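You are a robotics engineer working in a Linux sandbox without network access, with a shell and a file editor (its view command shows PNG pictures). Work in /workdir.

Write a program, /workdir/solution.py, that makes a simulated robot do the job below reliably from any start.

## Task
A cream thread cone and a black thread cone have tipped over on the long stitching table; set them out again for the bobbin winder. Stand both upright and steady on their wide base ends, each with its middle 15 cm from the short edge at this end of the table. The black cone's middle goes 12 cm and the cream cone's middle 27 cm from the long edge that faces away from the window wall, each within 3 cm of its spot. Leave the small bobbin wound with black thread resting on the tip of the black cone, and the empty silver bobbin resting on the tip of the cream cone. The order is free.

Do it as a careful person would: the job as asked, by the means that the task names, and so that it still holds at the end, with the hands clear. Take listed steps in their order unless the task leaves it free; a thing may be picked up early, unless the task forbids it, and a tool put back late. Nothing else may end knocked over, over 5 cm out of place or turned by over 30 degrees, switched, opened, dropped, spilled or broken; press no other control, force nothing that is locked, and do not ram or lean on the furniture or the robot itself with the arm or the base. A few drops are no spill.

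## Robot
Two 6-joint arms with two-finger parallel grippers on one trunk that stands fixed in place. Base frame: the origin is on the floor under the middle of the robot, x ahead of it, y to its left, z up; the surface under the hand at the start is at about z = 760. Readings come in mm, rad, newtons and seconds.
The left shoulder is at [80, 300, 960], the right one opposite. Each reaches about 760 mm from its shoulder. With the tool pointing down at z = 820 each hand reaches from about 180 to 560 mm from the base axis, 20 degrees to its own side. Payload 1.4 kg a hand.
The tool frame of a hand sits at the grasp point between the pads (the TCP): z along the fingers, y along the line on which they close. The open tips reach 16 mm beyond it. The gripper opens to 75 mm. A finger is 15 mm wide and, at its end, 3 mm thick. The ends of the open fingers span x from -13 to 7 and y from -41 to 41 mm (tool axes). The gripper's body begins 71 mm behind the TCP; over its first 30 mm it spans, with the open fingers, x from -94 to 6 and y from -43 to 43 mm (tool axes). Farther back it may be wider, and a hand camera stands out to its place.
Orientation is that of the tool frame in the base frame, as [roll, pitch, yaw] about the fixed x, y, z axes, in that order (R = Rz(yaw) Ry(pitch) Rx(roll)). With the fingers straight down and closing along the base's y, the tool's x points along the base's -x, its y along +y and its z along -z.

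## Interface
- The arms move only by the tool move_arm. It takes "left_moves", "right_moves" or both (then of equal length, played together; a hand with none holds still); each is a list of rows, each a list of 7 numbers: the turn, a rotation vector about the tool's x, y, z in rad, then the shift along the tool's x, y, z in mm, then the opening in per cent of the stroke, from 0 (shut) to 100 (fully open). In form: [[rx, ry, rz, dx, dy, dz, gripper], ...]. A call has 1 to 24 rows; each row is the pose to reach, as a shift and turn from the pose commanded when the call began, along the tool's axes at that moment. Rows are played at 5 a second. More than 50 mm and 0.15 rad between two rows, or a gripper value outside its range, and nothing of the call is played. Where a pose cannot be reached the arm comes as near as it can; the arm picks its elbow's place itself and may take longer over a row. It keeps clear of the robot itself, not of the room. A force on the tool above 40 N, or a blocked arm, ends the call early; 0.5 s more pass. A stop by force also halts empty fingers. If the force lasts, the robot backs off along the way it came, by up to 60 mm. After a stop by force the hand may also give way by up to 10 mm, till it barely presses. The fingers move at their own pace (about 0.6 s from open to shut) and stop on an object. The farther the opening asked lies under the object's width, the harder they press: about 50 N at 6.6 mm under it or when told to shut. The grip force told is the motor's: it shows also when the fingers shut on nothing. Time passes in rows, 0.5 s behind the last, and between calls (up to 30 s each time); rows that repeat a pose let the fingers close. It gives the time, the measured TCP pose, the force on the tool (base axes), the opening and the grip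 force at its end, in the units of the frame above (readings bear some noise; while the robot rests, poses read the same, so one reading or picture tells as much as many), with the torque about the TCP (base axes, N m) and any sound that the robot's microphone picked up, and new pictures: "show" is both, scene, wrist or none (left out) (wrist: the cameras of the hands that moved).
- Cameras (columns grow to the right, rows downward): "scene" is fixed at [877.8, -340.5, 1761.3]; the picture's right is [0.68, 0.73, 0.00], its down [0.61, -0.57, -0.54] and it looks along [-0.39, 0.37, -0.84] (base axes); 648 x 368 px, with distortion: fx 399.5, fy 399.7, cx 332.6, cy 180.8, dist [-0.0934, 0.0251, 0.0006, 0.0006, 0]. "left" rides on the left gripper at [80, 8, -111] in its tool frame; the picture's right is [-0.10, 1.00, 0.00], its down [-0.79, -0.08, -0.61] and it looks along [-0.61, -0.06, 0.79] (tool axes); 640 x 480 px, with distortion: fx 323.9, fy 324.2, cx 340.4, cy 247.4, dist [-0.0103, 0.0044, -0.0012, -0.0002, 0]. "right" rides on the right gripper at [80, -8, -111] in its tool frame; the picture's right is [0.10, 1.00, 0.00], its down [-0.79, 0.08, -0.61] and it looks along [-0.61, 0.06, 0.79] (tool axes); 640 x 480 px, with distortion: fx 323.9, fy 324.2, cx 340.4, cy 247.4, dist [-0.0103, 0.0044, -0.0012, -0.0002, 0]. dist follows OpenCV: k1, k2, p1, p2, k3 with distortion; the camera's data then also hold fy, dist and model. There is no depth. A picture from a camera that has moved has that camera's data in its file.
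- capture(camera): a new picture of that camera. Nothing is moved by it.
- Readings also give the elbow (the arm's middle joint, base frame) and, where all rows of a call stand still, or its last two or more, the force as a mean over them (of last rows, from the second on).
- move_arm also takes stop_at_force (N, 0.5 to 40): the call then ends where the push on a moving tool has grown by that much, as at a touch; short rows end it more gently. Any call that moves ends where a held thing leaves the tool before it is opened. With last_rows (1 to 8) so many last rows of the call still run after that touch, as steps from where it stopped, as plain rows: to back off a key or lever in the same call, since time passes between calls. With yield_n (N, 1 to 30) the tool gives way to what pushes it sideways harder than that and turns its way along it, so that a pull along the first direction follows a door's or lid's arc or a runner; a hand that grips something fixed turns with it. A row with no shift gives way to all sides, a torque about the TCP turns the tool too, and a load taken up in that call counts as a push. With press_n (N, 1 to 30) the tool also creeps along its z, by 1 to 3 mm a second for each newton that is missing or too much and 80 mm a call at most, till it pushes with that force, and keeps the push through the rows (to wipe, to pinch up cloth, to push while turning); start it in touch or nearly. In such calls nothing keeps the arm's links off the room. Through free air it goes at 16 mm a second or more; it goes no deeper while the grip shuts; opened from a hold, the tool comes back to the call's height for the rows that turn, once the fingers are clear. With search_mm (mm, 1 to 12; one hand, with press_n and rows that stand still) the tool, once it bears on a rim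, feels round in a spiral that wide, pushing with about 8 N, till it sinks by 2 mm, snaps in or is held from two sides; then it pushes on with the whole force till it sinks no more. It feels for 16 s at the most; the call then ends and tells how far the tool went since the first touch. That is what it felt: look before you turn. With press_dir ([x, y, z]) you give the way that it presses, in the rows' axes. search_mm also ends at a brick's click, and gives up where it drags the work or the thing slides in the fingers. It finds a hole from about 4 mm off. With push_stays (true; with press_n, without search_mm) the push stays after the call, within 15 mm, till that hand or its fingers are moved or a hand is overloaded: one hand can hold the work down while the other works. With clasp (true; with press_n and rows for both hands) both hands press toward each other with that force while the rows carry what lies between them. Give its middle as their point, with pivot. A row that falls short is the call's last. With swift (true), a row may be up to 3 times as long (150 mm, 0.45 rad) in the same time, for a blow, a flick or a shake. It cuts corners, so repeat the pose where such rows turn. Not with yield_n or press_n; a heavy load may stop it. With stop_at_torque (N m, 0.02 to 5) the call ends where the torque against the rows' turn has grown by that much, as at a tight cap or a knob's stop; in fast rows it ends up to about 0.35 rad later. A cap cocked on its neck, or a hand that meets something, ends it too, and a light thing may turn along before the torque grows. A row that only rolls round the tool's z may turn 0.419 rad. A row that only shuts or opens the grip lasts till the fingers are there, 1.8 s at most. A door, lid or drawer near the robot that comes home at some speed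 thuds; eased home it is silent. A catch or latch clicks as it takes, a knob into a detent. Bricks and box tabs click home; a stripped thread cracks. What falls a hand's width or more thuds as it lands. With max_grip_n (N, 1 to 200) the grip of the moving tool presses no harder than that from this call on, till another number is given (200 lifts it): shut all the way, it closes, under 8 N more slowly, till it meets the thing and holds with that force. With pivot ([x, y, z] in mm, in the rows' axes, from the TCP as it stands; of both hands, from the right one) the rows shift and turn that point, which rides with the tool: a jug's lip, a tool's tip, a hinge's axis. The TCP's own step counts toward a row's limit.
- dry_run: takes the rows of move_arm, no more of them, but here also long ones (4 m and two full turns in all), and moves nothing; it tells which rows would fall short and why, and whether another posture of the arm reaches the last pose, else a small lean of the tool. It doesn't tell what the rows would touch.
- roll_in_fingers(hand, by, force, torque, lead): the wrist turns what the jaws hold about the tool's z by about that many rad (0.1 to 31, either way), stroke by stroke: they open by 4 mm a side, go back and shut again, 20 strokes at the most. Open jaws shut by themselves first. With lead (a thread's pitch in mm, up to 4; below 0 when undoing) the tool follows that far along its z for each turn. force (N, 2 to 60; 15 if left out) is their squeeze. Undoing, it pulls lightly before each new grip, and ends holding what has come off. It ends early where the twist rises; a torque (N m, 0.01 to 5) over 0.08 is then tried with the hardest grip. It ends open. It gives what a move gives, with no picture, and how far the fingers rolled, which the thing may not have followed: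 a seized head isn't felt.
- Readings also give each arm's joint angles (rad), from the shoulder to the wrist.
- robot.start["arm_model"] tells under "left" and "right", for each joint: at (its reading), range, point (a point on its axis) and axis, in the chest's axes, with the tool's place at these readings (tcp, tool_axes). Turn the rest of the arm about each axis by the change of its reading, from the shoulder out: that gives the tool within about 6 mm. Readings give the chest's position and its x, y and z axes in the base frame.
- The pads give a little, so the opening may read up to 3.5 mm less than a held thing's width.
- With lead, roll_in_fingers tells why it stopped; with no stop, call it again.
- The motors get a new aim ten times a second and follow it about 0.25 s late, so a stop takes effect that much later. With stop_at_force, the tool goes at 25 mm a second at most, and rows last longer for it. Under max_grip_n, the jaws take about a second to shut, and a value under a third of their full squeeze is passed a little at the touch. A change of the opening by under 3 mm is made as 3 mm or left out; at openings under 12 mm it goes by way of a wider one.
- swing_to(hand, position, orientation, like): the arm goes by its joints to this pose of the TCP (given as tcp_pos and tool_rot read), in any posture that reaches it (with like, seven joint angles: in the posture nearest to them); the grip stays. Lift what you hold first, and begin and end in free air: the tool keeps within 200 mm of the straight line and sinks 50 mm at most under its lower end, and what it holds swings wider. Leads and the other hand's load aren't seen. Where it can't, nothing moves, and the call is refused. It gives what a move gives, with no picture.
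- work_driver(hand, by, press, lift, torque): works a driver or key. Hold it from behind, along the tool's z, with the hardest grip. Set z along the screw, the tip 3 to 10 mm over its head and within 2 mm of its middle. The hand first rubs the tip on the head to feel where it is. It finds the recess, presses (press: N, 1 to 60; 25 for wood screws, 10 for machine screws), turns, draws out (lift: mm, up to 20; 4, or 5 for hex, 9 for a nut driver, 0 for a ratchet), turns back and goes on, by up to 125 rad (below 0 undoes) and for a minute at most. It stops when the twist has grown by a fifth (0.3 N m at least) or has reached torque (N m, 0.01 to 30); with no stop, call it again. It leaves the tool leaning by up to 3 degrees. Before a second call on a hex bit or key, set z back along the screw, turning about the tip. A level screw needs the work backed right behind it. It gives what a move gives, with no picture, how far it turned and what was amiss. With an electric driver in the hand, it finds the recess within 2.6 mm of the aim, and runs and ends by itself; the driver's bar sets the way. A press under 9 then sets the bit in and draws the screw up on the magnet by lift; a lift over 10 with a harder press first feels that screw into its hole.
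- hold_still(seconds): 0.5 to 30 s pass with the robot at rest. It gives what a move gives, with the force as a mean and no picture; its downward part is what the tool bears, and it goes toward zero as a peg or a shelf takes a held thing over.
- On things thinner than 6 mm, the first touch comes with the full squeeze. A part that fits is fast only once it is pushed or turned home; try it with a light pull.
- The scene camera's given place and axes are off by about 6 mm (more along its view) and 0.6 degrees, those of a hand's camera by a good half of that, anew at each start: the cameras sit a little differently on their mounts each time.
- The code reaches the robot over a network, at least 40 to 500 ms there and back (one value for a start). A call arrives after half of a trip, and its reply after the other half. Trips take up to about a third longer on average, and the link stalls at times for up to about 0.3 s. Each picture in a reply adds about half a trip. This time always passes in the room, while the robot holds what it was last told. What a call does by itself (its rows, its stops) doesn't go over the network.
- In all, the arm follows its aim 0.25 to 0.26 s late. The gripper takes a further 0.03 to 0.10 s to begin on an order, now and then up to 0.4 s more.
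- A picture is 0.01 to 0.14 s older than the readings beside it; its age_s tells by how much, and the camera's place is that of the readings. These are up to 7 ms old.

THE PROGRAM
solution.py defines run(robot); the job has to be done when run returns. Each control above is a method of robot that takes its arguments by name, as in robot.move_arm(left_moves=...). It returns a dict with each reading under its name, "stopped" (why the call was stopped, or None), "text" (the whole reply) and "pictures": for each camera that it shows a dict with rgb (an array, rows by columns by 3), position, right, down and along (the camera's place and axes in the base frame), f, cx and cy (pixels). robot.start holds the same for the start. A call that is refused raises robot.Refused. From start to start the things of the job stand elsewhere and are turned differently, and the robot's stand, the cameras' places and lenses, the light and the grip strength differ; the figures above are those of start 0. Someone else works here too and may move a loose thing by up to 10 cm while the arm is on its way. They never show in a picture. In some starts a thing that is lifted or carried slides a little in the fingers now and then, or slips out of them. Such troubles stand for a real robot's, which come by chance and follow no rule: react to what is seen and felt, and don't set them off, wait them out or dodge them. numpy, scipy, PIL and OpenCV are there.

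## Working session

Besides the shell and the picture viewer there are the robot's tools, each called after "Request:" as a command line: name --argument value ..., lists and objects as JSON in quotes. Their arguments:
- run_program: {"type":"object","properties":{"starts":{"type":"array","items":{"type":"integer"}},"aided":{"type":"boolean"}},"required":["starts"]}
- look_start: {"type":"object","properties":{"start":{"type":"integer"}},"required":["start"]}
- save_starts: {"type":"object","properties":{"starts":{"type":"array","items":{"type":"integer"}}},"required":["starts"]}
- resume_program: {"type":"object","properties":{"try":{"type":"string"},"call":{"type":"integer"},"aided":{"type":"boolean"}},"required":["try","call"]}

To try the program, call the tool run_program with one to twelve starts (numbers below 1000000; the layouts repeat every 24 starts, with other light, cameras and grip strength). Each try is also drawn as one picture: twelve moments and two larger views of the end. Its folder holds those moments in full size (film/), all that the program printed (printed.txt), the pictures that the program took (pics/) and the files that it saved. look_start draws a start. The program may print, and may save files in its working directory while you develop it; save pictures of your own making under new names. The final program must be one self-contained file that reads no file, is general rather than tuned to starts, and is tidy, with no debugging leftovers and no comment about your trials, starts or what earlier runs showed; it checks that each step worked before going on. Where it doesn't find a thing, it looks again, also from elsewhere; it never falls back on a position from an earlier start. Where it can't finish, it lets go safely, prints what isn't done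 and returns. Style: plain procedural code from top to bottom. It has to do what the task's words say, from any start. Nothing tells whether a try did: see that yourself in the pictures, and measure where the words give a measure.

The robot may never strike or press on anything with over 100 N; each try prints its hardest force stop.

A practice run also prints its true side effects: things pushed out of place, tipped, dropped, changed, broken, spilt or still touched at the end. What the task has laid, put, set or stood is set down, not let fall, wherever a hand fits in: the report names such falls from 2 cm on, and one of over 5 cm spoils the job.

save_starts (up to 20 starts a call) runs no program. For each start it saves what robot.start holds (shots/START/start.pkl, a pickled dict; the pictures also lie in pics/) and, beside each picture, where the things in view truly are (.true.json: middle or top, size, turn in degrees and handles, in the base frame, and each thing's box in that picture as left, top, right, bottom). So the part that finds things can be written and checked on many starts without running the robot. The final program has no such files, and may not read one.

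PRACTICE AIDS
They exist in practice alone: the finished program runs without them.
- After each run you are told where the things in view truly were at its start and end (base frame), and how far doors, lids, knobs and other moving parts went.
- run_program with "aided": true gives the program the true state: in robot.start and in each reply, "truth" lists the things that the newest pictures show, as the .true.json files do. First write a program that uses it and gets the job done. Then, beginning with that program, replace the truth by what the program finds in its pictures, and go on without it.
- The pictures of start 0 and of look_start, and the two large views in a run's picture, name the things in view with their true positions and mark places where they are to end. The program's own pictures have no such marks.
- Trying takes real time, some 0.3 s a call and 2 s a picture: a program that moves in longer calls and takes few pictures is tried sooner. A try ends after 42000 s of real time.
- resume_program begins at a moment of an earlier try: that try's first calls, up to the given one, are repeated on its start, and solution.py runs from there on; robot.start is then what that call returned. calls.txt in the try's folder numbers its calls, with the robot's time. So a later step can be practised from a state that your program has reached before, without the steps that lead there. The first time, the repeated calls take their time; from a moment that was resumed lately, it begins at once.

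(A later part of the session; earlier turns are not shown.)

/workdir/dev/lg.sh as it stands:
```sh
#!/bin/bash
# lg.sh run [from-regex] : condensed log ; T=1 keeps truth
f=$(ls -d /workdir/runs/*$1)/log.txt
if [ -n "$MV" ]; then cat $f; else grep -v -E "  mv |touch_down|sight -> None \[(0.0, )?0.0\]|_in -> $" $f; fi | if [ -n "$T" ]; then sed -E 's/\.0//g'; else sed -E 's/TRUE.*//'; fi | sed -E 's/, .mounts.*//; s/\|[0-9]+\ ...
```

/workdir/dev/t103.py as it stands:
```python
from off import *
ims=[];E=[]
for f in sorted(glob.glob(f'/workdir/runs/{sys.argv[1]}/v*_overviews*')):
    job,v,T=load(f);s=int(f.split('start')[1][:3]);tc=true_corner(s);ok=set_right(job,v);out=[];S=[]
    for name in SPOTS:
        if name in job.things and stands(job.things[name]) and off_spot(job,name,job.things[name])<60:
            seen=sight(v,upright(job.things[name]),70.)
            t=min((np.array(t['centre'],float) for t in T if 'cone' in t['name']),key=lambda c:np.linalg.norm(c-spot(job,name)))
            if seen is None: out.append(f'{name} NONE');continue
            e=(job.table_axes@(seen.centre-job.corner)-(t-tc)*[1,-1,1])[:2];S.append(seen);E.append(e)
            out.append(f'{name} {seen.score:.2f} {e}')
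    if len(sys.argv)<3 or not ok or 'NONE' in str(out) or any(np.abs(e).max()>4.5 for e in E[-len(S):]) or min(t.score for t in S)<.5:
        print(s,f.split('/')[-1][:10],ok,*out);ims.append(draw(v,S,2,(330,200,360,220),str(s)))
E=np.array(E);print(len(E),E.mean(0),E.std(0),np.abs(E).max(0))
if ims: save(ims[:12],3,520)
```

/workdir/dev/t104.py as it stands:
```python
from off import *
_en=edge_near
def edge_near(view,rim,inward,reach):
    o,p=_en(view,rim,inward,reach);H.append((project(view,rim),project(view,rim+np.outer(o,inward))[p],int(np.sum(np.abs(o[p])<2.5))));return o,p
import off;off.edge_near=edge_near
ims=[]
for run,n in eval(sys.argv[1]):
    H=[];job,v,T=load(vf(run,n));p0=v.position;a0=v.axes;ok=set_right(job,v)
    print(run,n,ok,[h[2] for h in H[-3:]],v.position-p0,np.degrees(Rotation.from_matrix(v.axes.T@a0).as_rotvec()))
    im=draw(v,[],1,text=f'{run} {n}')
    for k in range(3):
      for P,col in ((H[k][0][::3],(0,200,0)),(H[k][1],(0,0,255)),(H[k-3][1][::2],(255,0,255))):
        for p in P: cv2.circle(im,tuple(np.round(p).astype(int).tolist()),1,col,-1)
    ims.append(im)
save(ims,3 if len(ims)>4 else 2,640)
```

Request:
run_program --starts '[410,405,407,412,431,429,418,394]' --aided true

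```text
start 410: the program ran to its end; ended at 474 s after 323 calls; force stops 0; side effects: none; picture: runs/033_start410/film.png
truly, at the start (base frame, mm): thread cone middle [633.0, -50.0, 787.0], turned -90.0 degrees; thread cone middle [634.0, 65.0, 787.0], turned -90.0 degrees; empty bobbin middle [290.0, -307.0, 766.0], turned -96.0 degrees; bobbin middle [330.0, -45.0, 765.0], turned -3.0 degrees; thread cone middle [657.0, -290.0, 822.0], turned 29.0 degrees; thread cone middle [737.0, -290.0, 822.0], turned 12.0 degrees
truly, at the end (base frame, mm): thread cone middle [391.0, -126.0, 822.0], turned 31.0 degrees; thread cone middle [388.0, 23.0, 822.0], turned -58.0 degrees; empty bobbin middle [393.0, -125.0, 891.0], turned -127.0 degrees; bobbin middle [390.0, 24.0, 890.0], turned -9.0 degrees; thread cone middle [657.0, -290.0, 822.0], turned 29.0 degrees
Setback: the black cone stands 19 mm off its spot.
Setback: the cream cone stands 25 mm off its spot.

start 405: the program ran to its end; ended at 419 s after 294 calls; force stops 0; side effects: none; picture: runs/033_start405/film.png
truly, at the start (base frame, mm): thread cone middle [633.0, 0.0, 787.0], turned -90.0 degrees; thread cone middle [634.0, 115.0, 787.0], turned -90.0 degrees; empty bobbin middle [366.0, -282.0, 766.0], turned -51.0 degrees; bobbin middle [312.0, 62.0, 765.0], turned -111.0 degrees; thread cone middle [685.0, -240.0, 822.0], turned 29.0 degrees; thread cone middle [765.0, -240.0, 822.0], turned 12.0 degrees
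truly, at the end (base frame, mm): thread cone middle [408.0, -75.0, 822.0], turned -132.0 degrees; thread cone middle [407.0, 84.0, 822.0], turned -139.0 degrees; empty bobbin middle [409.0, -76.0, 891.0], turned 45.0 degrees; bobbin middle [406.0, 83.0, 890.0], turned -154.0 degrees
Setback: the left arm stopped: stopped in row 13 (left hand): the held thing left the tool; the commanded pose is now the measured one.

start 407: the program ran to its end; ended at 282 s after 209 calls; force stops 0; side effects: none; picture: runs/033_start407/film.png
truly, at the start (base frame, mm): thread cone middle [583.0, 0.0, 787.0], turned -90.0 degrees; thread cone middle [584.0, 115.0, 787.0], turned -90.0 degrees; empty bobbin middle [502.0, -23.0, 766.0], turned 174.0 degrees; bobbin middle [268.0, 154.0, 765.0], turned 30.0 degrees; thread cone middle [757.0, -240.0, 822.0], turned 29.0 degrees
truly, at the end (base frame, mm): thread cone middle [350.0, -69.0, 822.0], turned -24.0 degrees; thread cone middle [354.0, 81.0, 822.0], turned -13.0 degrees; empty bobbin middle [352.0, -67.0, 891.0], turned 176.0 degrees; bobbin middle [354.0, 80.0, 890.0], turned -27.0 degrees

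start 412: the program ran to its end; ended at 376 s after 300 calls; force stops 0; side effects: none; picture: runs/033_start412/film.png
truly, at the start (base frame, mm): thread cone middle [633.0, -50.0, 787.0], turned -90.0 degrees; thread cone middle [634.0, 65.0, 787.0], turned -90.0 degrees; empty bobbin middle [629.0, -115.0, 766.0], turned -167.0 degrees; bobbin middle [607.0, 28.0, 765.0], turned -9.0 degrees
truly, at the end (base frame, mm): thread cone middle [398.0, -121.0, 822.0], turned -139.0 degrees; thread cone middle [396.0, 21.0, 822.0], turned -76.0 degrees; empty bobbin middle [400.0, -123.0, 891.0], turned -175.0 degrees; bobbin middle [394.0, 21.0, 890.0], turned 20.0 degrees
Setback: the black cone stands 18 mm off its spot.
Setback: the black cone stands 20 mm off its spot.

start 431: the program ran to its end; ended at 918 s after 390 calls; force stops 0; side effects: none; picture: runs/033_start431/film.png
truly, at the start (base frame, mm): thread cone middle [583.0, 0.0, 787.0], turned -90.0 degrees; thread cone middle [584.0, 115.0, 787.0], turned -90.0 degrees; empty bobbin middle [502.0, -23.0, 766.0], turned 174.0 degrees; bobbin middle [268.0, 154.0, 765.0], turned 30.0 degrees; thread cone middle [757.0, -240.0, 822.0], turned 29.0 degrees
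truly, at the end (base frame, mm): thread cone middle [363.0, -14.0, 787.0], turned 64.0 degrees; thread cone middle [353.0, 86.0, 822.0], turned -17.0 degrees; empty bobbin middle [485.0, -145.0, 766.0], turned -177.0 degrees; bobbin middle [351.0, 86.0, 890.0], turned -27.0 degrees
Setback: the cream cone is not where it was.
Setback: the cream cone is somewhere else at each look.
Setback: the cream cone is somewhere else at each look.
Setback: the cream cone is somewhere else at each look.
Setback: the cream cone is somewhere else at each look.
Setback: the cream cone is somewhere else at each look.
Setback: the cream cone is somewhere else at each look.
Setback: the cream cone is somewhere else at each look.
Not done: the cream cone is not in its place.
Not done: the empty bobbin is not in its place.

start 429: the program ran to its end; ended at 579 s after 352 calls; force stops 0; side effects: bobbin tipped; picture: runs/033_start429/film.png
truly, at the start (base frame, mm): thread cone middle [633.0, 0.0, 787.0], turned -90.0 degrees; thread cone middle [634.0, 115.0, 787.0], turned -90.0 degrees; empty bobbin middle [366.0, -282.0, 766.0], turned -51.0 degrees; bobbin middle [312.0, 62.0, 765.0], turned -111.0 degrees; thread cone middle [685.0, -240.0, 822.0], turned 29.0 degrees; thread cone middle [765.0, -240.0, 822.0], turned 12.0 degrees
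truly, at the end (base frame, mm): thread cone middle [399.0, -89.0, 822.0], turned 78.0 degrees; thread cone middle [404.0, 92.0, 822.0], turned -57.0 degrees; empty bobbin middle [400.0, -87.0, 891.0], turned -27.0 degrees; bobbin middle [407.0, 89.0, 890.0], turned -9.0 degrees
Setback: the black cone is not where it was.
While drawing back: the right arm stopped: stopped in row 17 (right hand): the arm was blocked (hand on something outside); the commanded pose is now the measured one.
While drawing back: the right arm stopped: stopped in row 23 (right hand): the arm was blocked (hand on something outside); the commanded pose is now the measured one.

start 418: the program ran to its end; ended at 457 s after 326 calls; force stops 0; side effects: none; picture: runs/033_start418/film.png
truly, at the start (base frame, mm): thread cone middle [683.0, 0.0, 787.0], turned -90.0 degrees; thread cone middle [684.0, 115.0, 787.0], turned -90.0 degrees; empty bobbin middle [623.0, -82.0, 766.0], turned -25.0 degrees; bobbin middle [514.0, 167.0, 765.0], turned 100.0 degrees
truly, at the end (base frame, mm): thread cone middle [440.0, -73.0, 822.0], turned -118.0 degrees; thread cone middle [445.0, 81.0, 822.0], turned -54.0 degrees; empty bobbin middle [442.0, -71.0, 891.0], turned -50.0 degrees; bobbin middle [449.0, 81.0, 890.0], turned 41.0 degrees
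Setback: the black cone is not where it was.
While drawing back: there is no free place for the wound bobbin.

start 394: the program ran to its end; ended at 300 s after 215 calls; force stops 0; side effects: none; picture: runs/033_start394/film.png
truly, at the start (base frame, mm): thread cone middle [683.0, 0.0, 787.0], turned -90.0 degrees; thread cone middle [684.0, 115.0, 787.0], turned -90.0 degrees; empty bobbin middle [623.0, -82.0, 766.0], turned -25.0 degrees; bobbin middle [514.0, 167.0, 765.0], turned 100.0 degrees
truly, at the end (base frame, mm): thread cone middle [449.0, -77.0, 822.0], turned -111.0 degrees; thread cone middle [454.0, 77.0, 822.0], turned -12.0 degrees; empty bobbin middle [448.0, -76.0, 891.0], turned -48.0 degrees; bobbin middle [452.0, 78.0, 890.0], turned 91.0 degrees
```

```bash
cd /workdir/dev; export OMP_NUM_THREADS=1 OPENBLAS_NUM_THREADS=1; T=1 W=230 ./lg.sh 033_start431 "attend_to === cream" 2>/dev/null | head -110
```

```text
[88] attend_to === cream
[88] pick_up === cream ['spot']
[88] plan_grasp -> cream ['spot'] left cost -3.43 [573.3  -3.3 791.1] head 3 lean 45 op 75 room 29
[98]   LOOK 15 left look_closely [1] TRUE thread [583, 0, 787] 96; thread [353, 86, 822] 0; empty  [502, -23, 766] 0; bobbin [268, 154, 765] 0; thread [757, -240, 822] 0; thread [837, -240, 822] 0
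[98] cones_in -> (0.68 [581.5  -6.2 792.9] ax [-99  -6 -10])cream (0.45 [695.8   4.5 783. ] ax [ 98  13 -15])None
[98] take_in -> (['cream'], 'clutter', 4
[98] plan_grasp -> cream ['spot'] left cost -3.58 [567.6  -7.  794.5] head 4 lean 45 op 75 room 33
[106]   LOOK 16 left hover_over [1] TRUE thread [583, 0, 787] 96; thread [353, 86, 822] 0; empty  [502, -23, 766] 0; bobbin [268, 154, 765] 0; thread [757, -240, 822] 0; thread [837, -240, 822] 0
[106] sight -> (0.51 [537.  -10.2 777.5] ax [ -6   3 100]) moved [23.3  8.3 -6.2]
[106] sight -> (0.68 [579.7  -6.7 793.7] ax [-99  -6 -10]) moved [-1.8 -0.5  0.8]
[109]   LOOK 17 left reach_round [2] TRUE thread [583, 0, 787] 96; thread [353, 86, 822] 0; empty  [502, -23, 766] 0; bobbin [268, 154, 765] 0; thread [757, -240, 822] 0; thread [837, -240, 822] 0
[109] sight -> (0.68 [580.6  -3.3 791.7] ax [-99  -7 -11]) moved [ 0.9  3.4 -2. ]
[112]   LOOK 18 left reach_round [1] TRUE thread [583, 0, 787] 96; thread [353, 86, 822] 0; empty  [502, -23, 766] 0; bobbin [268, 154, 765] 0; thread [757, -240, 822] 0; thread [837, -240, 822] 0
[112] sight -> (0.66 [579.8  -2.6 791.3] ax [-99  -6 -11]) moved [-0.8  0.7 -0.4]
[112] reach_round -> (00 [-7.3  0.9 11.5] ax [ 78  -1 -62])
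[117]   LOOK 19 left check_load [1] TRUE thread [576, 4, 815] 93; thread [353, 86, 822] 0; empty  [502, -23, 766] 0; bobbin [268, 154, 765] 0; thread [757, -240, 822] 0; thread [837, -240, 822] 0
[117] check_load -> ('(00 [-7.5  0.  12. ] ax [ 79   1 -62])', [(0.76)])
[117] shift_spots -> (False, 'shift', ([0., 0., 0.]), False)
[125]   LOOK 20 left check_load [0] TRUE thread [348, -63, 856] 2; thread [353, 86, 822] 0; empty  [502, -23, 766] 0; bobbin [268, 154, 765] 0; thread [757, -240, 822] 0
[125] check_load -> ('(00 [-7.3  0.5 12.8] ax [ 78   0 -63])', [(0.65)])
[125] carry -> spot [348.4 -63.1 835.9] head 44 lean 52
[129]   LOOK 21 scene place_in_scene [] TRUE thread [349, -63, 823] 0; thread [353, 86, 822] 0; empty  [502, -23, 766] 0; bobbin [268, 154, 765] 0; thread [757, -240, 822] 0
[129] shift_spots -> (False, 'shift', ([0., 0., 0.]), False)
[129] let_go === left
[135] check_cone === cream left
[135]   LOOK 22 left check_cone [1] TRUE thread [350, -63, 822] 0; thread [353, 86, 822] 0; empty  [502, -23, 766] 0; bobbin [268, 154, 765] 0
[135] sight -> (0.57 [346.  -63.4 829.4] ax [  2   0 100]) moved [0.5 1.4 3.6]
[135] check_spot === cream 17
[144]   LOOK 23 right overviews [9] TRUE thread [350, -63, 822] 0; thread [353, 86, 822] 0; empty  [502, -23, 766] 0; bobbin [268, 154, 765] 0
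[144] set_right -> (np.True_, ([ 158.8,  -78.6, 1107.8]))
[144] sight -> (0.54 [342.1 -60.7 823.2] ax [  0   0 100]) moved [-3.9  2.7  0.7]
[144] shift_spots -> (np.True_, 'shift', ([ 3.9, -2.7,  0. ]), {'cream': ([-2.7,  5.6])})
[144] attend_to === wound
[144] pick_up === wound ['tip', 'aside']
[144] plan_grasp -> wound ['tip', 'aside'] left cost -1.88 [287.9 190.5 778. ] head 12 lean 1 op 48 room 25
[152]   LOOK 24 left look_closely [2] TRUE thread [350, -63, 822] 0; thread [353, 86, 822] 0; empty  [502, -23, 766] 0; bobbin [268, 154, 765] 0
[152] sight -> None [(0.28), (0.32), (0.33)]
[152] sight -> (0.39 [359.5  84.5 824.5] ax [  0  -1 100]) moved [13.5 -1.8  0.5]
[152] bobbins_in -> (0.79 [274.6 150.1 761.2] ax [ -2   0 100]) (0.56 [513.1 -20.8 772.6] ax [ -4   1 100])
[152] take_in -> (['wound', 'empty'], 'clutter', 0
[152] plan_grasp -> wound ['tip', 'aside'] left cost -1.73 [273.5 148.5 772. ] head 60 lean 15 op 48 room 15
[159]   LOOK 25 left hover_over [1] TRUE thread [350, -63, 822] 0; thread [353, 86, 822] 0; empty  [502, -23, 766] 0; bobbin [268, 154, 765] 0
[159] sight -> (0.63 [354.3  86.1 826.1] ax [ -3   0 100]) moved [ 8.3 -0.2  2.1]
[159] sight -> (0.79 [271.2 154.6 761.1] ax [ -1   0 100]) moved [-3.4  4.5 -0.1]
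[161]   LOOK 26 left reach_round [2] TRUE thread [350, -63, 822] 0; thread [353, 86, 822] 0; empty  [502, -23, 766] 0; bobbin [268, 154, 765] 0
[161] sight -> (0.76 [271.5 156.  761.7] ax [ -2   0 100]) moved [0.3 1.4 0.7]
[165]   LOOK 27 left reach_round [1] TRUE thread [350, -63, 822] 0; thread [353, 86, 822] 0; empty  [502, -23, 766] 0; bobbin [268, 154, 765] 0
[165] sight -> (0.71 [271.3 155.9 761.3] ax [ -2  -1 100]) moved [-0.2 -0.1 -0.5]
[165] reach_round -> (00 [ 3.9 -2.  10.7] ax [-25   0 -97])
[169] name_by_feel -> ('wound', 22.9, 'wound')
[171]   LOOK 28 left check_load [1] TRUE thread [350, -63, 822] 0; thread [353, 86, 822] 0; empty  [502, -23, 766] 0; bobbin [268, 153, 794] 0
[171] check_load -> ('(00 [ 3.7  0.3 11.2] ax [-22   1 -97])', [(0.76)])
[177]   LOOK 29 left check_load [1] TRUE thread [350, -63, 822] 0; thread [353, 86, 822] 0; empty  [502, -23, 766] 0; bobbin [351, 89, 928] 2
[177] check_load -> ('(00 [ 4.3  0.2 10.1] ax [-22   5 -97])', [(0.69)])
[177] carry -> tip [353.   86.3 906.2] head 4 lean 15
[177]   LOOK 30 left check_load [1] TRUE thread [350, -63, 822] 0; thread [353, 86, 822] 0; empty  [502, -23, 766] 0; bobbin [351, 89, 928] 2
[177] check_load -> ('(00 [4.4 0.2 9.8] ax [-23   5 -97])', [(0.69)])
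[177] sight -> (0.58 [353.9  81.5 827.6] ax [ -5   2 100]) moved [-0.4 -4.6  1.5]
[177] place_over_tip -> (None, ([  0.4,  -3.1, -34.4]))
[180]   LOOK 31 left check_load [1] TRUE thread [350, -63, 822] 0; thread [353, 86, 822] 0; empty  [502, -23, 766] 0; bobbin [351, 87, 905] 1
[180] check_load -> ('(00 [ 3.9 -0.2 10.2] ax [-22   5 -97])', [(0.71)])
[180] sight -> (0.56 [354.6  81.6 824.2] ax [ -4   0 100]) moved [ 0.7  0.1 -3.3]
[180] place_over_tip -> (None, ([  1.4,  -1.4, -14.4]))
[184]   LOOK 32 left check_load [6] TRUE thread [350, -63, 822] 0; thread [353, 86, 822] 0; empty  [502, -23, 766] 0; bobbin [351, 86, 891] 1
[184] check_load -> ('(00 [ 3.9 -0.   9.9] ax [-23   1 -97])', [(0.68)])
[184] sight -> (0.55 [355.2  82.3 823.8] ax [ -5   0 100]) moved [ 0.6  0.7 -0.4]
[184] place_over_tip -> ((902.1), ([ 2.2, -0. , -1.4]))
[184] let_go === left
[190] check_bobbin === wound left
[190]   LOOK 33 left check_bobbin [1] TRUE thread [350, -63, 822] 0; thread [353, 86, 822] 0; empty  [502, -23, 766] 0; bobbin [351, 86, 890] 0
[190] sight -> (0.48 [354.4  81.6 827.9] ax [ -6   1 100]) moved [-0.8 -0.7  4.1]
[190] bobbin_on_tip -> (0.55 [350.1  82.7 894.8] ax [ -5   1 100]) off [-0.5  0.1 -1.3]
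[190] attend_to === empty
[190] pick_up === empty ['tip', 'aside']
[190] plan_grasp -> empty ['tip', 'aside'] right cost -2.11 [510.8 -20.6 783.4] head -4 lean 17 op 48 room 25
[200]   LOOK 34 right look_closely [2] TRUE thread [440, -75, 823] 1; thread [353, 86, 822] 0; empty  [502, -23, 766] 0; bobbin [351, 86, 890] 0; thread [757, -240, 822] 0
[200] sight -> None [0, (0.1)]
[200] sight -> None [0, (0.1), 0]
[200] bobbins_in -> (0.80 [501.6  -7.9 781.9] ax [ -2  -2 100])
[200] take_in -> (['empty'], 'clutter', 2
[200] plan_grasp -> empty ['tip', 'aside'] right cost -2.29 [499.5  -8.  792.8] head -4 lean 16 op 48 room 29
[204]   LOOK 35 right hover_over [2] TRUE thread [438, -77, 822] 0; thread [353, 86, 822] 0; empty  [502, -23, 766] 0; bobbin [351, 86, 890] 0; thread [757, -240, 822] 0; thread [837, -240, 822] 0
[204] sight -> (0.82 [500.5 -11.1 778.2] ax [ -3  -3 100]) moved [-1.1 -3.2 -3.8]
[207]   LOOK 36 right reach_round [3] TRUE thread [438, -77, 822] 0; thread [353, 86, 822] 0; empty  [502, -23, 766] 0; bobbin [351, 86, 890] 0; thread [757, -240, 822] 0; thread [837, -240, 822] 0
[207] sight -> (0.78 [498.4 -12.4 776. ] ax [ -4  -4 100]) moved [-2.1 -1.3 -2.2]
[211]   LOOK 37 right reach_round [14] TRUE thread [438, -77, 822] 0; thread [353, 86, 822] 0; empty  [502, -23, 766] 0; bobbin [351, 86, 890] 0; thread [757, -240, 822] 0; thread [837, -240, 822] 0
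[211] sight -> (0.62 [497.2 -12.8 773.6] ax [ -5  -3 100]) moved [-1.2 -0.4 -2.4]
[211] reach_round -> (00 [-0.5 -0.9 11.8] ax [-23  -1 -97])
[215] name_by_feel -> ('empty', 24.8, 'empty')
[217]   LOOK 38 right check_load [3] TRUE thread [438, -77, 822] 0; thread [353, 86, 822] 0; empty  [501, -23, 792] 0; bobbin [351, 86, 890] 0; thread [757, -240, 822] 0; thread [837, -240, 822] 0
[217] check_load -> ('(00 [-0.8 -0.7 13.6] ax [-23   0 -97])', [(0.8)])
[223]   LOOK 39 right check_load [2] TRUE thread [438, -77, 822] 0; thread [353, 86, 822] 0; empty  [347, -74, 929] 1; bobbin [351, 86, 890] 0
[223] check_load -> ('(00 [-1.7  0.4 14.2] ax [-22  -1 -98])', [(0.63)])
[223] carry -> tip [342.9 -63.  910.4] head -4 lean 17
[223]   LOOK 40 right check_load [15] TRUE thread [438, -77, 822] 0; thread [353, 86, 822] 0; empty  [347, -74, 929] 1; bobbin [351, 86, 890] 0
[223] check_load -> ('(00 [-1.6  0.4 14.1] ax [-22  -1 -98])', [(0.66)])
[223] sight -> None [(0.1), (0.1), (0.13)]
[223] PRINT Setback: the cream cone is not where it was.
[223] recover === 
[223] put_aside === right
[228]   LOOK 41 right check_load [2] TRUE thread [437, -77, 822] 0; thread [353, 86, 822] 0; empty  [486, -144, 802] 2; bobbin [351, 86, 890] 0; thread [757, -240, 822] 0; thread [837, -240, 822] 0
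[228] check_load -> ('(00 [-1.2  0.2 13.5] ax [-23  -1 -97])', [(0.79)])
[228] carry -> aside [ 483.4 -139.3  780.1] head 4 lean 17
[232] let_go === right
[238] attend_to === cream
[238] hunt === cream
[242]   LOOK 42 right hunt [3] TRUE thread [363, -14, 787] 96; thread [353, 86, 822] 0; empty  [485, -145, 766] 0; bobbin [351, 86, 890] 0
[242] sight -> (0.45 [361.8 108.  831.2] ax [ -6  -6 100]) moved [ 7.4 26.5  3.3]
[242] cones_in -> (0.73 [368.6   1.2 795.8] ax [-74  66 -13])cream
[242] bobbins_in -> (0.62 [ 494.4 -131.1  773. ] ax [  0   0 100])
```

```bash
cd /workdir/dev; export OMP_NUM_THREADS=1 OPENBLAS_NUM_THREADS=1; W=200 ./lg.sh 033_start431 "hunt === cream" 2>/dev/null | head -64
```

```text
[238] hunt === cream
[242]   LOOK 42 right hunt [3] 
[242] sight -> (0.45 [361.8 108.  831.2] ax [ -6  -6 100]) moved [ 7.4 26.5  3.3]
[242] cones_in -> (0.73 [368.6   1.2 795.8] ax [-74  66 -13])cream
[242] bobbins_in -> (0.62 [ 494.4 -131.1  773. ] ax [  0   0 100])
[242] take_in -> (['cream', 'empty'], 'clutter', 2
[242] pick_up === cream ['spot', 'aside']
[242] plan_grasp -> cream ['spot', 'aside'] left cost -1.70 [358.2  10.4 800.5] head -55 lean 30 op 75.0 room 7
[256]   LOOK 43 left look_closely [1] 
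[256] sight -> (0.55 [348.   81.2 826.6] ax [ -4   0 100]) moved [-6.4 -0.4 -1.3]
[256] cones_in -> (0.67 [361.3 -18.7 788.5] ax [-78  62  -9])cream
[256] take_in -> (['cream'], 'clutter', 0
[256] plan_grasp -> cream ['spot', 'aside'] right cost -2.45 [350.3 -10.  793.8] head -37 lean 34 op 75.0 room 13
[270]   LOOK 44 right look_closely [2] 
[270] sight -> (0.49 [354.6  98.7 828.4] ax [ -8  -4 100]) moved [ 0.2 17.1  0.5]
[270] cones_in -> (0.67 [365.   -0.9 789.4] ax [-75  65 -11])cream
[270] bobbins_in -> (0.59 [ 480.9 -127.7  779.9] ax [ -3   0 100])
[270] take_in -> (['cream', 'empty'], 'clutter', 0
[270] plan_grasp -> cream ['spot', 'aside'] left cost -1.67 [354.5   8.2 794.5] head -55 lean 30 op 75.0 room 6
[285]   LOOK 45 left look_closely [11] 
[285] sight -> (0.56 [348.3  81.4 826. ] ax [ -4  -1 100]) moved [-6.1 -0.2 -1.9]
[285] cones_in -> (0.63 [361.4 -18.5 788.5] ax [-78  62  -9])cream
[285] take_in -> (['cream'], 'clutter', 0
[285] plan_grasp -> cream ['spot', 'aside'] right cost -2.44 [350.5  -9.9 793.8] head -37 lean 34 op 75.0 room 13
[299]   LOOK 46 right look_closely [2] 
[299] sight -> (0.49 [354.2  97.9 828.5] ax [ -7  -3 100]) moved [-0.2 16.3  0.6]
[299] cones_in -> (0.67 [365.4  -0.8 789.1] ax [-75  65 -11])cream
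[299] bobbins_in -> (0.55 [ 481.5 -127.3  779.5] ax [ -3   1 100])
[299] take_in -> (['cream', 'empty'], 'clutter', 0
[299] plan_grasp -> cream ['spot', 'aside'] left cost -1.67 [354.9   8.3 794.1] head -55 lean 30 op 75.0 room 6
[313]   LOOK 47 left look_closely [1] 
[313] sight -> (0.56 [347.9  81.3 825.9] ax [ -4   0 100]) moved [-6.5 -0.3 -1.9]
[313] cones_in -> (0.64 [361.  -18.5 788.5] ax [-78  62  -9])cream
[313] take_in -> (['cream'], 'clutter', 0
[313] plan_grasp -> cream ['spot', 'aside'] right cost -2.44 [350.1  -9.9 793.9] head -37 lean 34 op 75.0 room 13
[328]   LOOK 48 right look_closely [2] 
[328] sight -> (0.51 [354.5  98.7 828.1] ax [ -8  -4 100]) moved [ 0.1 17.1  0.2]
[328] cones_in -> (0.68 [364.9  -0.8 789.3] ax [-75  65 -11])cream
[328] bobbins_in -> (0.54 [ 480.8 -127.6  779.8] ax [ -3   1 100])
[328] take_in -> (['cream', 'empty'], 'clutter', 0
[328] PRINT Setback: the cream cone is somewhere else at each look.
[328] recover === 
[328] attend_to === cream
[328] pick_up === cream ['spot', 'aside']
[328] plan_grasp -> cream ['spot', 'aside'] left cost -1.66 [354.4   8.3 794.4] head -55 lean 30 op 75.0 room 6
[343]   LOOK 49 left look_closely [0] 
[343] sight -> (0.54 [347.9  81.3 826.2] ax [ -4   0 100]) moved [-6.5 -0.3 -1.7]
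[343] cones_in -> (0.64 [361.1 -18.6 788.6] ax [-78  62  -9])cream
[343] take_in -> (['cream'], 'clutter', 0
[343] plan_grasp -> cream ['spot', 'aside'] right cost -2.45 [350.2  -9.9 793.9] head -37 lean 34 op 75.0 room 13
[358]   LOOK 50 right look_closely [2] 
[358] sight -> (0.47 [353.8  97.4 828.8] ax [ -7  -3 100]) moved [-0.6 15.8  0.9]
[358] cones_in -> (0.66 [365.1  -1.  789. ] ax [-75  65 -11])cream
[358] bobbins_in -> (0.56 [ 480.9 -127.8  779.6] ax [ -3   1 100])
[358] take_in -> (['cream', 'empty'], 'clutter', 0
[358] plan_grasp -> cream ['spot', 'aside'] left cost -1.68 [354.6   8.1 794.1] head -55 lean 30 op 75.0 room 7
[373]   LOOK 51 left look_closely [0] 
[373] sight -> (0.55 [348.2  81.1 825.7] ax [ -4   0 100]) moved [-6.2 -0.5 -2.2]
[373] cones_in -> (0.62 [361.2 -18.8 788.4] ax [-78  62  -9])cream
[373] take_in -> (['cream'], 'clutter', 0
[373] plan_grasp -> cream ['spot', 'aside'] right cost -2.45 [350.3 -10.2 793.7] head -37 lean 34 op 75.0 room 13
[387]   LOOK 52 right look_closely [3] 
[387] sight -> (0.49 [354.7  98.1 828.1] ax [ -8  -4 100]) moved [ 0.3 16.5  0.2]
[387] cones_in -> (0.67 [365.1  -1.4 789.1] ax [-75  65 -11])cream
```

```bash
cd /workdir/dev; export OMP_NUM_THREADS=1 OPENBLAS_NUM_THREADS=1; T=1 MV=1 W=210 ./lg.sh 033_start429 "attend_to === wound" 2>/dev/null | sed -E 's/thread \[(685|765)[^;]*;?//g' | grep -v "touch_down\|_in -> $" | awk '/PRINT/{n++} n<4' | tail -62
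```

```text
[504] check_load -> ('(00 [-4.5  0.4 15.1] ax [-14   1 -99])', [(0.63)])
[504] sight -> (0.52 [407.2  82.8 830.7] ax [-10   1  99]) moved [ 0.3 -0.  -0.6]
[504] place_over_tip -> ((904.3), ([-1.1,  2.6, -1.9]))
[504] let_go === left
[507]       mv left 1 at [401.3  80.8 906.3] defl [-0.3  0.3  0.1] F [-1.3, 1.3, -1.8] q2 1.57 op 22.6 16.4 ('EXTRA', {'stops so far': 2})
[509]       mv left 2 at [401.2  80.3 906.3] defl [-0.4 -0.2  0.1] F [0, 0.3, 0.3] q2 1.57 op 29.6 0 ('EXTRA', {'stops so far': 2})
[510]       mv left 1 at [399.2  81.  919.2] defl [-3.4  1.6 -5.7] F [2.5, -2.4, -0.9] q2 1.53 op 29.6 0 ('EXTRA', {'stops so far': 2})
[512]       mv left 1 at [397.9  81.1 947.2] defl [-2.2  0.7 -8.6] F [-0.8, 0.7, -2.4] q2 1.44 op 47.6 0.1 ('EXTRA', {'stops so far': 2})
[512] check_bobbin === wound left
[512]   LOOK 75 left check_bobbin [17] TRUE thread [399, -89, 822] 0; thread [404, 92, 822] 0; empty  [400, -87, 891] 0; bobbin [407, 89, 890] 180
[512] sight -> (0.45 [410.7  82.2 830.9] ax [-10   2 100]) moved [ 3.5 -0.6  0.2]
[512] bobbin_on_tip -> (0.58 [407.8  80.9 897.7] ax [-10   1 100]) off [ 3.8 -2.3 -1.1]
[512] review === 
[512] check_bobbin === wound
[517]       mv left 6 at [384.3  73.7 949.4] defl [-1.3 -0.5  1.2] F [-5.1, 4.1, -2.4] q2 1.40 op 74.6 0 ('EXTRA', {'stops so far': 2})
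[517]   LOOK 76 left check_bobbin [4] TRUE thread [399, -89, 822] 0; thread [404, 92, 822] 0; empty  [400, -87, 891] 0; bobbin [407, 89, 890] 180
[517] sight -> (0.48 [410.   81.3 830.6] ax [-10   1 100]) moved [-0.7 -0.9 -0.3]
[517] bobbin_on_tip -> (0.62 [407.   79.6 897.5] ax [ -9   1 100]) off [ 3.7 -2.2 -1.1]
[517] check_bobbin === empty
[523]       mv left 15 at [245.4 299.5 940.7] defl [-1.1 -1.8  0.5] F [4, -2, 1.2] q2 2.12 op 74.6 0 ('EXTRA', {'stops so far': 2})
[527]       mv right 10 at [ 375.7 -101.4  949.8] defl [-1.4 -2.   1.2] F [-3.4, -2.4, -1.7] q2 1.56 op 74.9 0.1 ('EXTRA', {'stops so far': 2})
[527]   LOOK 77 right check_bobbin [5] TRUE thread [399, -89, 822] 0; thread [404, 92, 822] 0; empty  [400, -87, 891] 0; bobbin [407, 89, 890] 180;  
[527] sight -> (0.52 [402.7 -94.  827.4] ax [ -7   4 100]) moved [ 2.2  0.7 -1.5]
[527] bobbin_on_tip -> (0.68 [401.6 -88.4 892.4] ax [ -6   4 100]) off [ 3.4  2.7 -3. ]
[527] check_spot === black 24
[532]       mv right 12 at [ 219.5   24.8 1001.4] defl [-1.2 -1.6  1.4] F [-1.3, -4.2, -1.7] q2 1.27 op 74.9 0 ('EXTRA', {'stops so far': 2})
[532]   LOOK 78 right overviews [14] TRUE thread [399, -89, 822] 0; thread [404, 92, 822] 0; empty  [400, -87, 891] 0; bobbin [407, 89, 890] 180
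[532] set_right -> (False, ([  93.1,  188.4, 1127.5]))
[536]       mv right 4 at [220.9  70.4 984.2] defl [-1.3 -1.6  2.8] F [-0.2, -0.8, -0.3] q2 19 op 74.9 0 ('EXTRA', {'stops so far': 2})
[540]   LOOK 79 right overviews [28, 27, 2] TRUE thread [399, -89, 822] 0; thread [404, 92, 822] 0; empty  [400, -87, 891] 0; bobbin [407, 89, 890] 180
[540] set_right -> (False, ([  84.9,  244.6, 1106. ]))
[544]       mv right 8 at [ 220.7  -24.5 1011. ] defl [ 1.5  1.6 -1. ] F [1.1, 4.1, 1.3] q2 1.45 op 74.9 0.1 ('EXTRA', {'stops so far': 2})
[544]   LOOK 80 right overviews [2] TRUE thread [399, -89, 822] 0; thread [404, 92, 822] 0; empty  [400, -87, 891] 0; bobbin [407, 89, 890] 180
[544] set_right -> (np.True_, ([  92.2,  -28.6, 1120. ]))
[544] sight -> None [(01), (0.32), (0.11)]
[544] shift_spots -> (False, 'shift', ([35.4,  5.3,  0. ]), False)
[544] check_spot === cream 24
[548]       mv right 4 at [ 218.7  -70.7 1019.9] defl [ 1.8  2.2 -0.9] F [3, 5, 2.7] q2 1.58 op 74.9 0 ('EXTRA', {'stops so far': 2})
[548]   LOOK 81 right overviews [2] TRUE thread [399, -89, 822] 0; thread [404, 92, 822] 0; empty  [400, -87, 891] 0; bobbin [407, 89, 890] 180
[548] set_right -> (np.True_, ([  91.4,  -78.4, 1129.8]))
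[548] sight -> (0.44 [369.  -91.4 823. ] ax [  0   0 100]) moved [-33.7   2.6   0.5]
[548] shift_spots -> (np.True_, 'shift', ([33.7, -2.6,  0. ]), {'cream': ([ -5.1, -19.9])})
[553]       mv right 8 at [ 220.5   24.7 1001.3] defl [-0.5 -2.3  1.3] F [-2.1, -4.2, -2.6] q2 1.27 op 74.9 0 ('EXTRA', {'stops so far': 2})
[553]   LOOK 82 right overviews [24] TRUE thread [399, -89, 822] 0; thread [404, 92, 822] 0; empty  [400, -87, 891] 0; bobbin [407, 89, 890] 180
[553] set_right -> (False, ([  96.4,  189.5, 1130.5]))
[556]       mv right 4 at [221.2  69.1 984.2] defl [-0.7 -2.2  2.8] F [-0.8, -4.6, -1.8] q2 19 op 74.9 0.1 ('EXTRA', {'stops so far': 2})
[559]   LOOK 83 right overviews [27, 3] TRUE thread [399, -89, 822] 0; thread [404, 92, 822] 0; empty  [400, -87, 891] 0; bobbin [407, 89, 890] 180
[559] set_right -> (False, ([ 117.7,  273. , 1061.7]))
[562]       mv right 8 at [ 219.6  -24.1 1009.7] defl [ 0.4  2.  -2.3] F [1.6, 2.6, 0.2] q2 1.46 op 74.9 0.1 ('EXTRA', {'stops so far': 2})
[562]   LOOK 84 right overviews [3] TRUE thread [399, -89, 822] 0; thread [404, 92, 822] 0; empty  [400, -87, 891] 0; bobbin [407, 89, 890] 180
[562] set_right -> (np.True_, ([  94.2,  -19.4, 1118.5]))
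[566]       mv right 4 at [ 219.7  -69.8 1019.3] defl [ 2.8  3.1 -1.5] F [1, 2.7, 1] q2 1.58 op 74.9 0.2 ('EXTRA', {'stops so far': 2})
[566]   LOOK 85 right overviews [4] TRUE thread [399, -89, 822] 0; thread [404, 92, 822] 0; empty  [400, -87, 891] 0; bobbin [407, 89, 890] 180
[566] set_right -> (np.True_, ([  91.6,  -74.6, 1128.8]))
[570]       mv right 6 at [ 219.2  -25.4 1010. ] defl [-2.5 -3.8  0.4] F [-1.9, -3.1, -2.2] q2 1.46 op 74.9 0 ('EXTRA', {'stops so far': 2})
[570]   LOOK 86 right overviews [10] TRUE thread [399, -89, 822] 0; thread [404, 92, 822] 0; empty  [400, -87, 891] 0; bobbin [407, 89, 890] 180
[570] set_right -> (np.True_, ([  91.6,  -29.1, 1118.5]))
[574]       mv right 8 at [ 220.  -119.9 1019.5] defl [ 3.1  2.2 -0.7] F [1, 3, 1.9] q2 1.72 op 74.9 0 ('EXTRA', {'stops so far': 2})
[574]   LOOK 87 right overviews [3] TRUE thread [399, -89, 822] 0; thread [404, 92, 822] 0; empty  [400, -87, 891] 0; bobbin [407, 89, 890] 180
[574] set_right -> (np.True_, ([  90.9, -126.2, 1128.1]))
[579]       mv right 10 at [ 249.3 -222.5  938.1] defl [ 0.8 -0.1  2.2] F [-0.8, 0.8, 0.8] q2 26 op 74.9 0.1 ('EXTRA', {'stops so far': 2})
[579] END {'empty', 'black', 'cream', 'wound'} {'black': 2, 'cream': 1, 'wound': 2, 'empty': 1}
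```

```bash
cd /workdir/dev; export OMP_NUM_THREADS=1 OPENBLAS_NUM_THREADS=1; T=1 MV=1 W=250 ./lg.sh 033_start429 2>/dev/null | sed -E 's/thread \[(685|765)[^;]*;?//g' | grep -v "touch_down\|_in -> $" | grep -B22 -A32 -m1 "PRINT Setback: the black cone is not"; grep -E "table_in|shift_spots|set_right" /workdir/runs/033_start429/log.txt | cut -c1-150 | head -20
```

```text
[242]       mv right 1 at [ 521.9 -140.3  777.4] defl [ 0.9 -2.2 20.8] F [-7.9, -3.2, 9.5] q2 1.50 op 48.1 0.2 
[242]   LOOK 34 right reach_round [1] TRUE thread [399, -89, 822] 0; thread [339, 71, 822] 0; empty  [366, -282, 766] 0; bobbin [518, -142, 765] 0;  
[242] sight -> (0.69 [ 526.  -138.2  759.4] ax [ -2   6 100]) moved [ 1.   0.1 -0.2]
[246]       mv right 1 at [ 512.1 -141.2  792.7] defl [ 2.7 -2.  -5.1] F [3.9, 1.8, -1.6] q2 1.53 op 48.1 0 
[248]       mv right 1 at [ 512.8 -142.5  777.8] defl [ 1.3  0.2 12.7] F [-5.2, -2.2, 5.7] q2 1.54 op 48.1 0.1 
[249]       mv right 1 at [ 512.9 -141.1  777.9] defl [-4.3 -2.1 14. ] F [-8.3, -3.2, 6.8] q2 1.53 op 48.1 0 
[249]   LOOK 35 right reach_round [6] TRUE thread [399, -89, 822] 0; thread [339, 71, 822] 0; empty  [366, -282, 766] 0; bobbin [518, -142, 765] 0;  
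[249] sight -> (0.70 [ 526.5 -138.6  759.8] ax [ -1   6 100]) moved [ 7.9  1.7 -5. ]
[249] reach_round -> (00 [-0.2 -0.5 13.5] ax [-39   4 -92])
[252]       mv right 1 at [ 512.7 -141.2  778.7] defl [-0.2 -0.1  0.8] F [4.4, 2.3, -0.5] q2 1.54 op 48.1 0 
[255]       mv right 2 at [ 512.7 -141.1  778.6] defl [-0.2  0.   0.7] F [0.8, 0.2, 0.5] q2 1.54 op 23.1 16.4 
[255] name_by_feel -> ('wound', 23.1, 'wound')
[257]       mv right 1 at [ 512.1 -141.5  805.2] defl [-3.9 -1.6 -8.8] F [-0.6, -1, -0.8] q2 1.50 op 23.1 16.2 
[257]   LOOK 36 right check_load [4] TRUE thread [399, -89, 822] 0; thread [339, 71, 822] 0; empty  [366, -282, 766] 0; bobbin [517, -143, 792] 0;  
[257] check_load -> ('(00 [-2.5 -0.4 16.6] ax [-36   4 -93])', [(0.68)])
[263]       mv right 19 at [383.2  76.1 941.3] defl [-0.5 -0.8  4.3] F [1.3, 1.5, 0.7] q2 0.86 op 23.1 16.2 
[263]   LOOK 37 right check_load [2] TRUE thread [399, -89, 822] 0; thread [339, 71, 822] 0; empty  [366, -282, 766] 0; bobbin [388, 74, 923] 1
[263] check_load -> ('(00 [-0.4 -0.3 14.6] ax [-35   2 -94])', [(0.62)])
[263] carry -> tip [384.1  75.8 904.7] head 4 lean 24
[263]   LOOK 38 right check_load [4] TRUE thread [399, -89, 822] 0; thread [339, 71, 822] 0; empty  [366, -282, 766] 0; bobbin [388, 74, 923] 1
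[263] check_load -> ('(00 [ 0.2 -0.2 13.8] ax [-35   2 -94])', [(0.6)])
[263] sight -> None [(0.12), (0.12), (0.1)]
[263] PRINT Setback: the black cone is not where it was.
[263] recover === 
[263] put_aside === right
[272]       mv right 14 at [360.5  59.6 902.9] defl [-1.1 -2.5 -2.2] F [-0.7, -1.3, 1.2] q2 24 op 22.9 16.9 ('EXTRA', {'stops so far': 1})
[272] PRINT While drawing back: the right arm stopped: stopped in row 17 (right hand): the arm was blocked (hand on something outside); the commanded pose is now the measured one.
[279]       mv right 1 at [409.2 112.6 891.9] defl [ 0.5 -1.3 -1.1] F [-1.3, -1.7, -1.5] q2 2.13 op 22.9 16.8 ('EXTRA', {'stops so far': 2})
[279] PRINT While drawing back: the right arm stopped: stopped in row 23 (right hand): the arm was blocked (hand on something outside); the commanded pose is now the measured one.
[280]       mv right 2 at [409.5 113.8 894.2] defl [ 0.8 -0.1  1.2] F [0.6, 0.7, 1.9] q2 2.13 op 42.9 0 ('EXTRA', {'heard': 'thud', 'stops so far': 2})
[283]       mv right 1 at [410.3 113.6 953.3] defl [-0.3 -1.5 -9.4] F [-1.3, -1.3, -3.3] q2 26 op 42.9 0.1 ('EXTRA', {'stops so far': 2})
[283] attend_to === black
[283] hunt === black
[290]       mv right 23 at [ 248.1 -223.3  939.8] defl [-1.1  0.8  1.7] F [-0.7, -0.6, 0.7] q2 26 op 42.9 0.1 ('EXTRA', {'stops so far': 2})
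[295]       mv left 15 at [366.3  67.1 930.1] defl [-3.4  1.2  1.7] F [-2.6, 3.6, -0.9] q2 1.53 op 74.6 0.1 ('EXTRA', {'stops so far': 2})
[295]   LOOK 39 left hunt [3] 
[295] sight -> (0.62 [403.3 -99.5 832. ] ax [-9  5 99]) moved [ -0.5 -18.5  -6.7]
[295] cones_in -> (0.71 [333.4  55.1 826.6] ax [ -5   1 100])black
[295] bobbins_in -> (0.68 [486.1 179.3 763.8] ax [ -2   1 100])
[295] take_in -> (['black', 'wound'], 'clutter', 10
[295] pick_up === black ['spot', 'aside']
[295] plan_grasp -> black ['spot', 'aside'] left cost -0.84 [332.3  55.4 846.6] head 44 lean 15 op 75 room 41
[304]       mv left 11 at [315.9  41.2 899.2] defl [-0.3 -3.   5.1] F [0.2, -0.8, 1.4] q2 1.66 op 74.6 0 ('EXTRA', {'stops so far': 2})
[304]   LOOK 40 left look_closely [3] 
[304] sight -> None [(05), (0.29), (09)]
[304] cones_in -> (0.61 [331.   52.3 827.5] ax [ -7   1 100])black
[304] take_in -> (['black'], 'clutter', 1
[304] plan_grasp -> black ['spot', 'aside'] left cost -0.95 [329.6  52.5 847.5] head 44 lean 15 op 75 room 41
[311]       mv left 4 at [324.   47.  925.7] defl [-3.1 -1.2 -7.2] F [-0.7, -0.7, -1.5] q2 1.57 op 74.6 0.1 ('EXTRA', {'stops so far': 2})
[311]   LOOK 41 left hover_over [5] 
[311] sight -> (0.59 [335.   55.  828.6] ax [ -9   0 100]) moved [4.  2.8 1.1]
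[315]       mv left 1 at [329.8  53.3 882.7] defl [-1.9 -4.2  4.4] F [-1.1, 0, 1.4] q2 1.70 op 74.6 0 ('EXTRA', {'stops so far': 2})
[315]   LOOK 42 left reach_round [3] 
[315] sight -> (0.63 [331.2  54.5 827.2] ax [ -7   1 100]) moved [-3.8 -0.5 -1.4]
[319]       mv left 1 at [326.9  54.1 846.4] defl [-0.9 -3.5  5. ] F [0, -0.3, 2] q2 1.80 op 74.6 0 ('EXTRA', {'stops so far': 2})
[7|12] table_in -> (([226. , 199.5, 760. ]), (-0.38878743608118427))
[119|217] shift_spots -> (False, 'shift', ([0., 0., 0.]), False)
[131|244] shift_spots -> (np.True_, 'shift', ([17.8, -4.6,  0. ]), {'black': ([-19.6,   5.8])})
[142|269] shift_spots -> (np.True_, 'shift', ([15.9, -5.9,  0. ]), {'black': ([2. , 2.1])})
[158|296] set_right -> (np.True_, ([  94.1,   28. , 1105.4]))
[158|296] shift_spots -> (np.True_, 'shift', ([26.2, -4.3, -0. ]), {'black': ([-6.2,  1.7])})
[188|347] shift_spots -> (False, 'shift', ([26.2, -4.3, -0. ]), False)
[205|384] shift_spots -> (False, 'shift', ([26.2, -4.3, -0. ]), False)
[222|414] set_right -> (np.True_, ([  92.6,  -66.4, 1131.6]))
[222|414] shift_spots -> (np.True_, 'shift', ([35.4,  5.3,  0. ]), {'cream': ([ -5.8, -14.8])})
[326|621] shift_spots -> (False, 'shift', ([35.4,  5.3,  0. ]), False)
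[336|644] shift_spots -> (False, 'shift', ([35.4,  5.3,  0. ]), False)
[353|671] set_right -> (False, ([  97.8,  197.4, 1131.5]))
[357|677] set_right -> (False, ([  68.5,  224.4, 1115.2]))
[361|684] set_right -> (np.True_, ([  93.1,  -15.2, 1114.7]))
[361|684] shift_spots -> (False, 'shift', ([35.4,  5.3,  0. ]), False)
[532|1010] set_right -> (False, ([  93.1,  188.4, 1127.5]))
[540|1022] set_right -> (False, ([  84.9,  244.6, 1106. ]))
[544|1030] set_right -> (np.True_, ([  92.2,  -28.6, 1120. ]))
[544|1031] shift_spots -> (False, 'shift', ([35.4,  5.3,  0. ]), False)
```

```bash
cd /workdir/dev; export OMP_NUM_THREADS=1 OPENBLAS_NUM_THREADS=1; python3 t103.py '033_*' x | awk '/False|NONE|^[0-9]+ \[/'
```

```text
394 v050_right True black NONE cream 0.39 [-4.  -2.6]
394 v054_right True black NONE cream 0.41 [-3.8 -4.9]
405 v066_right True black NONE cream 0.49 [-1.5 -1.6]
405 v068_right True black 0.53 [ 4.5 -1.3] cream NONE
405 v070_right True black NONE cream 0.42 [-3.  -0.4]
407 v021_right True black NONE cream 0.62 [-3.8  3.8]
407 v047_right True black NONE cream 0.49 [ -3.5 -10. ]
407 v049_right False black NONE cream NONE
407 v050_right True black NONE cream 0.50 [-2.8 -4.7]
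407 v051_right True black NONE cream 0.50 [-3.9  0.7]
407 v052_right True black NONE cream 0.46 [-2.8  6.1]
410 v028_right True black NONE cream 0.50 [-1.8  0.6]
410 v076_right True black NONE cream 0.44 [-1.   0.6]
412 v023_right True black NONE cream 0.59 [-3.  -2.6]
412 v040_right False black NONE cream NONE
412 v041_right True black 0.57 [-1.9 -7.2] cream NONE
412 v069_right False black NONE cream NONE
412 v070_right True black 0.50 [-0.2 -4.9] cream NONE
412 v071_right True black NONE cream 0.51 [-4.1 -1.4]
412 v072_right False black NONE cream NONE
412 v073_right True black 0.50 [-2.6 -6.2] cream NONE
412 v075_right True black NONE cream 0.53 [-4.   3.1]
412 v076_right True black NONE cream 0.48 [-4.7 -5.9]Traceback (most recent call last):
  File "/workdir/dev/t103.py", line 8, in <module>
    t=min((np.array(t['centre'],float) for t in T if 'cone' in t['name']),key=lambda c:np.linalg.norm(c-spot(job,name)))
ValueError: min() iterable argument is empty
```

```bash
cd /workdir/dev; export OMP_NUM_THREADS=1 OPENBLAS_NUM_THREADS=1
for r in /workdir/runs/02[1-7]_* /workdir/runs/03[1-3]_*; do p=$(grep -h -E "not where it was|off its spot|does not stand|does not rest" $r/printed.txt 2>/dev/null | sed 's/Setback: the //' | tr '\n' ' '); [ -n "$p" ] && echo "$(basename $r) $p" | cut -c1-200; done; ls -d /workdir/runs/02[1-7]_* | wc -l
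```

```text
021_start169 wound bobbin is not where it was. 
021_start172 black cone stands 20 mm off its spot. 
021_start174 wound bobbin is not where it was. cream cone stands 25 mm off its spot. 
021_start175 empty bobbin is not where it was. 
022_start168 empty bobbin is not where it was. empty bobbin is not where it was. empty bobbin is not where it was. empty bobbin is not where it was. empty bobbin is not where it was. empty bobbin is n
022_start170 empty bobbin is not where it was. 
022_start171 black cone stands 25 mm off its spot. 
022_start176 wound bobbin does not rest on the tip. 
022_start183 cream cone stands 18 mm off its spot. 
022_start188 wound bobbin is not where it was. 
024_start180 empty bobbin is not where it was. 
024_start181 wound bobbin is not where it was. 
024_start182 black cone stands 22 mm off its spot. black cone stands 25 mm off its spot. black cone stands 21 mm off its spot. empty bobbin is not where it was. 
024_start202 cream cone is not where it was. 
024_start214 cream cone is not where it was. 
025_start182 black cone stands 24 mm off its spot. 
025_start219 wound bobbin is not where it was. 
025_start221 wound bobbin is not where it was. 
025_start223 empty bobbin is not where it was. 
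025_start225 cream cone is not where it was. wound bobbin is not where it was. 
026_start235 black cone stands 21 mm off its spot. cream cone is not where it was. 
026_start248 cream cone is not where it was. 
026_start261 wound bobbin is not where it was. 
027_start316 black cone is not where it was. 
027_start318 wound bobbin is not where it was. cream cone stands 23 mm off its spot. cream cone stands 23 mm off its spot. 
027_start321 cream cone stands 21 mm off its spot. cream cone stands 35 mm off its spot. cream cone stands 59 mm off its spot. black cone stands 103 mm off its spot. 
027_start322 wound bobbin is not where it was. 
027_start323 wound bobbin is not where it was. 
031_start408 wound bobbin is not where it was. 
032_start403 cream cone stands 19 mm off its spot. wound bobbin is not where it was. 
032_start405 cream cone stands 56 mm off its spot. 
032_start407 cream cone stands 28 mm off its spot. 
032_start410 black cone stands 19 mm off its spot. 
032_start412 black cone is not where it was. 
033_start410 black cone stands 19 mm off its spot. cream cone stands 25 mm off its spot. 
033_start412 black cone stands 18 mm off its spot. black cone stands 20 mm off its spot. 
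033_start418 black cone is not where it was. 
033_start429 black cone is not where it was. 
033_start431 cream cone is not where it was. 
73
```

```bash
cd /workdir/dev; export OMP_NUM_THREADS=1 OPENBLAS_NUM_THREADS=1; python3 t104.py "[('033_start429',78),('033_start429',79),('033_start429',80),('033_start412',40),('033_start407',49),('033_start407',47)]"
```

```text
033_start429 78 False [67, 9, 46] [-25.5 171.8  21.6] [-6.2  3.7 -5.7]
033_start429 79 False [58, 43, 24] [-32.8 181.5  19.5] [-5.6  3.2 -5. ]
033_start429 80 True [94, 48, 66] [-29.    3.7   2.9] [ 1.6  2.4 -3.3]
033_start412 40 False [84, 23, 54] [  1.5 202.5  29.1] [-11.5   4.7  -4.9]
033_start407 49 False [43, 27, 0] [31.6 47.1  2.2] [10.5  6.2  2.4]
033_start407 47 True [96, 60, 69] [ 6.5 10.3  0.5] [-3.7  3.   0.9]
```

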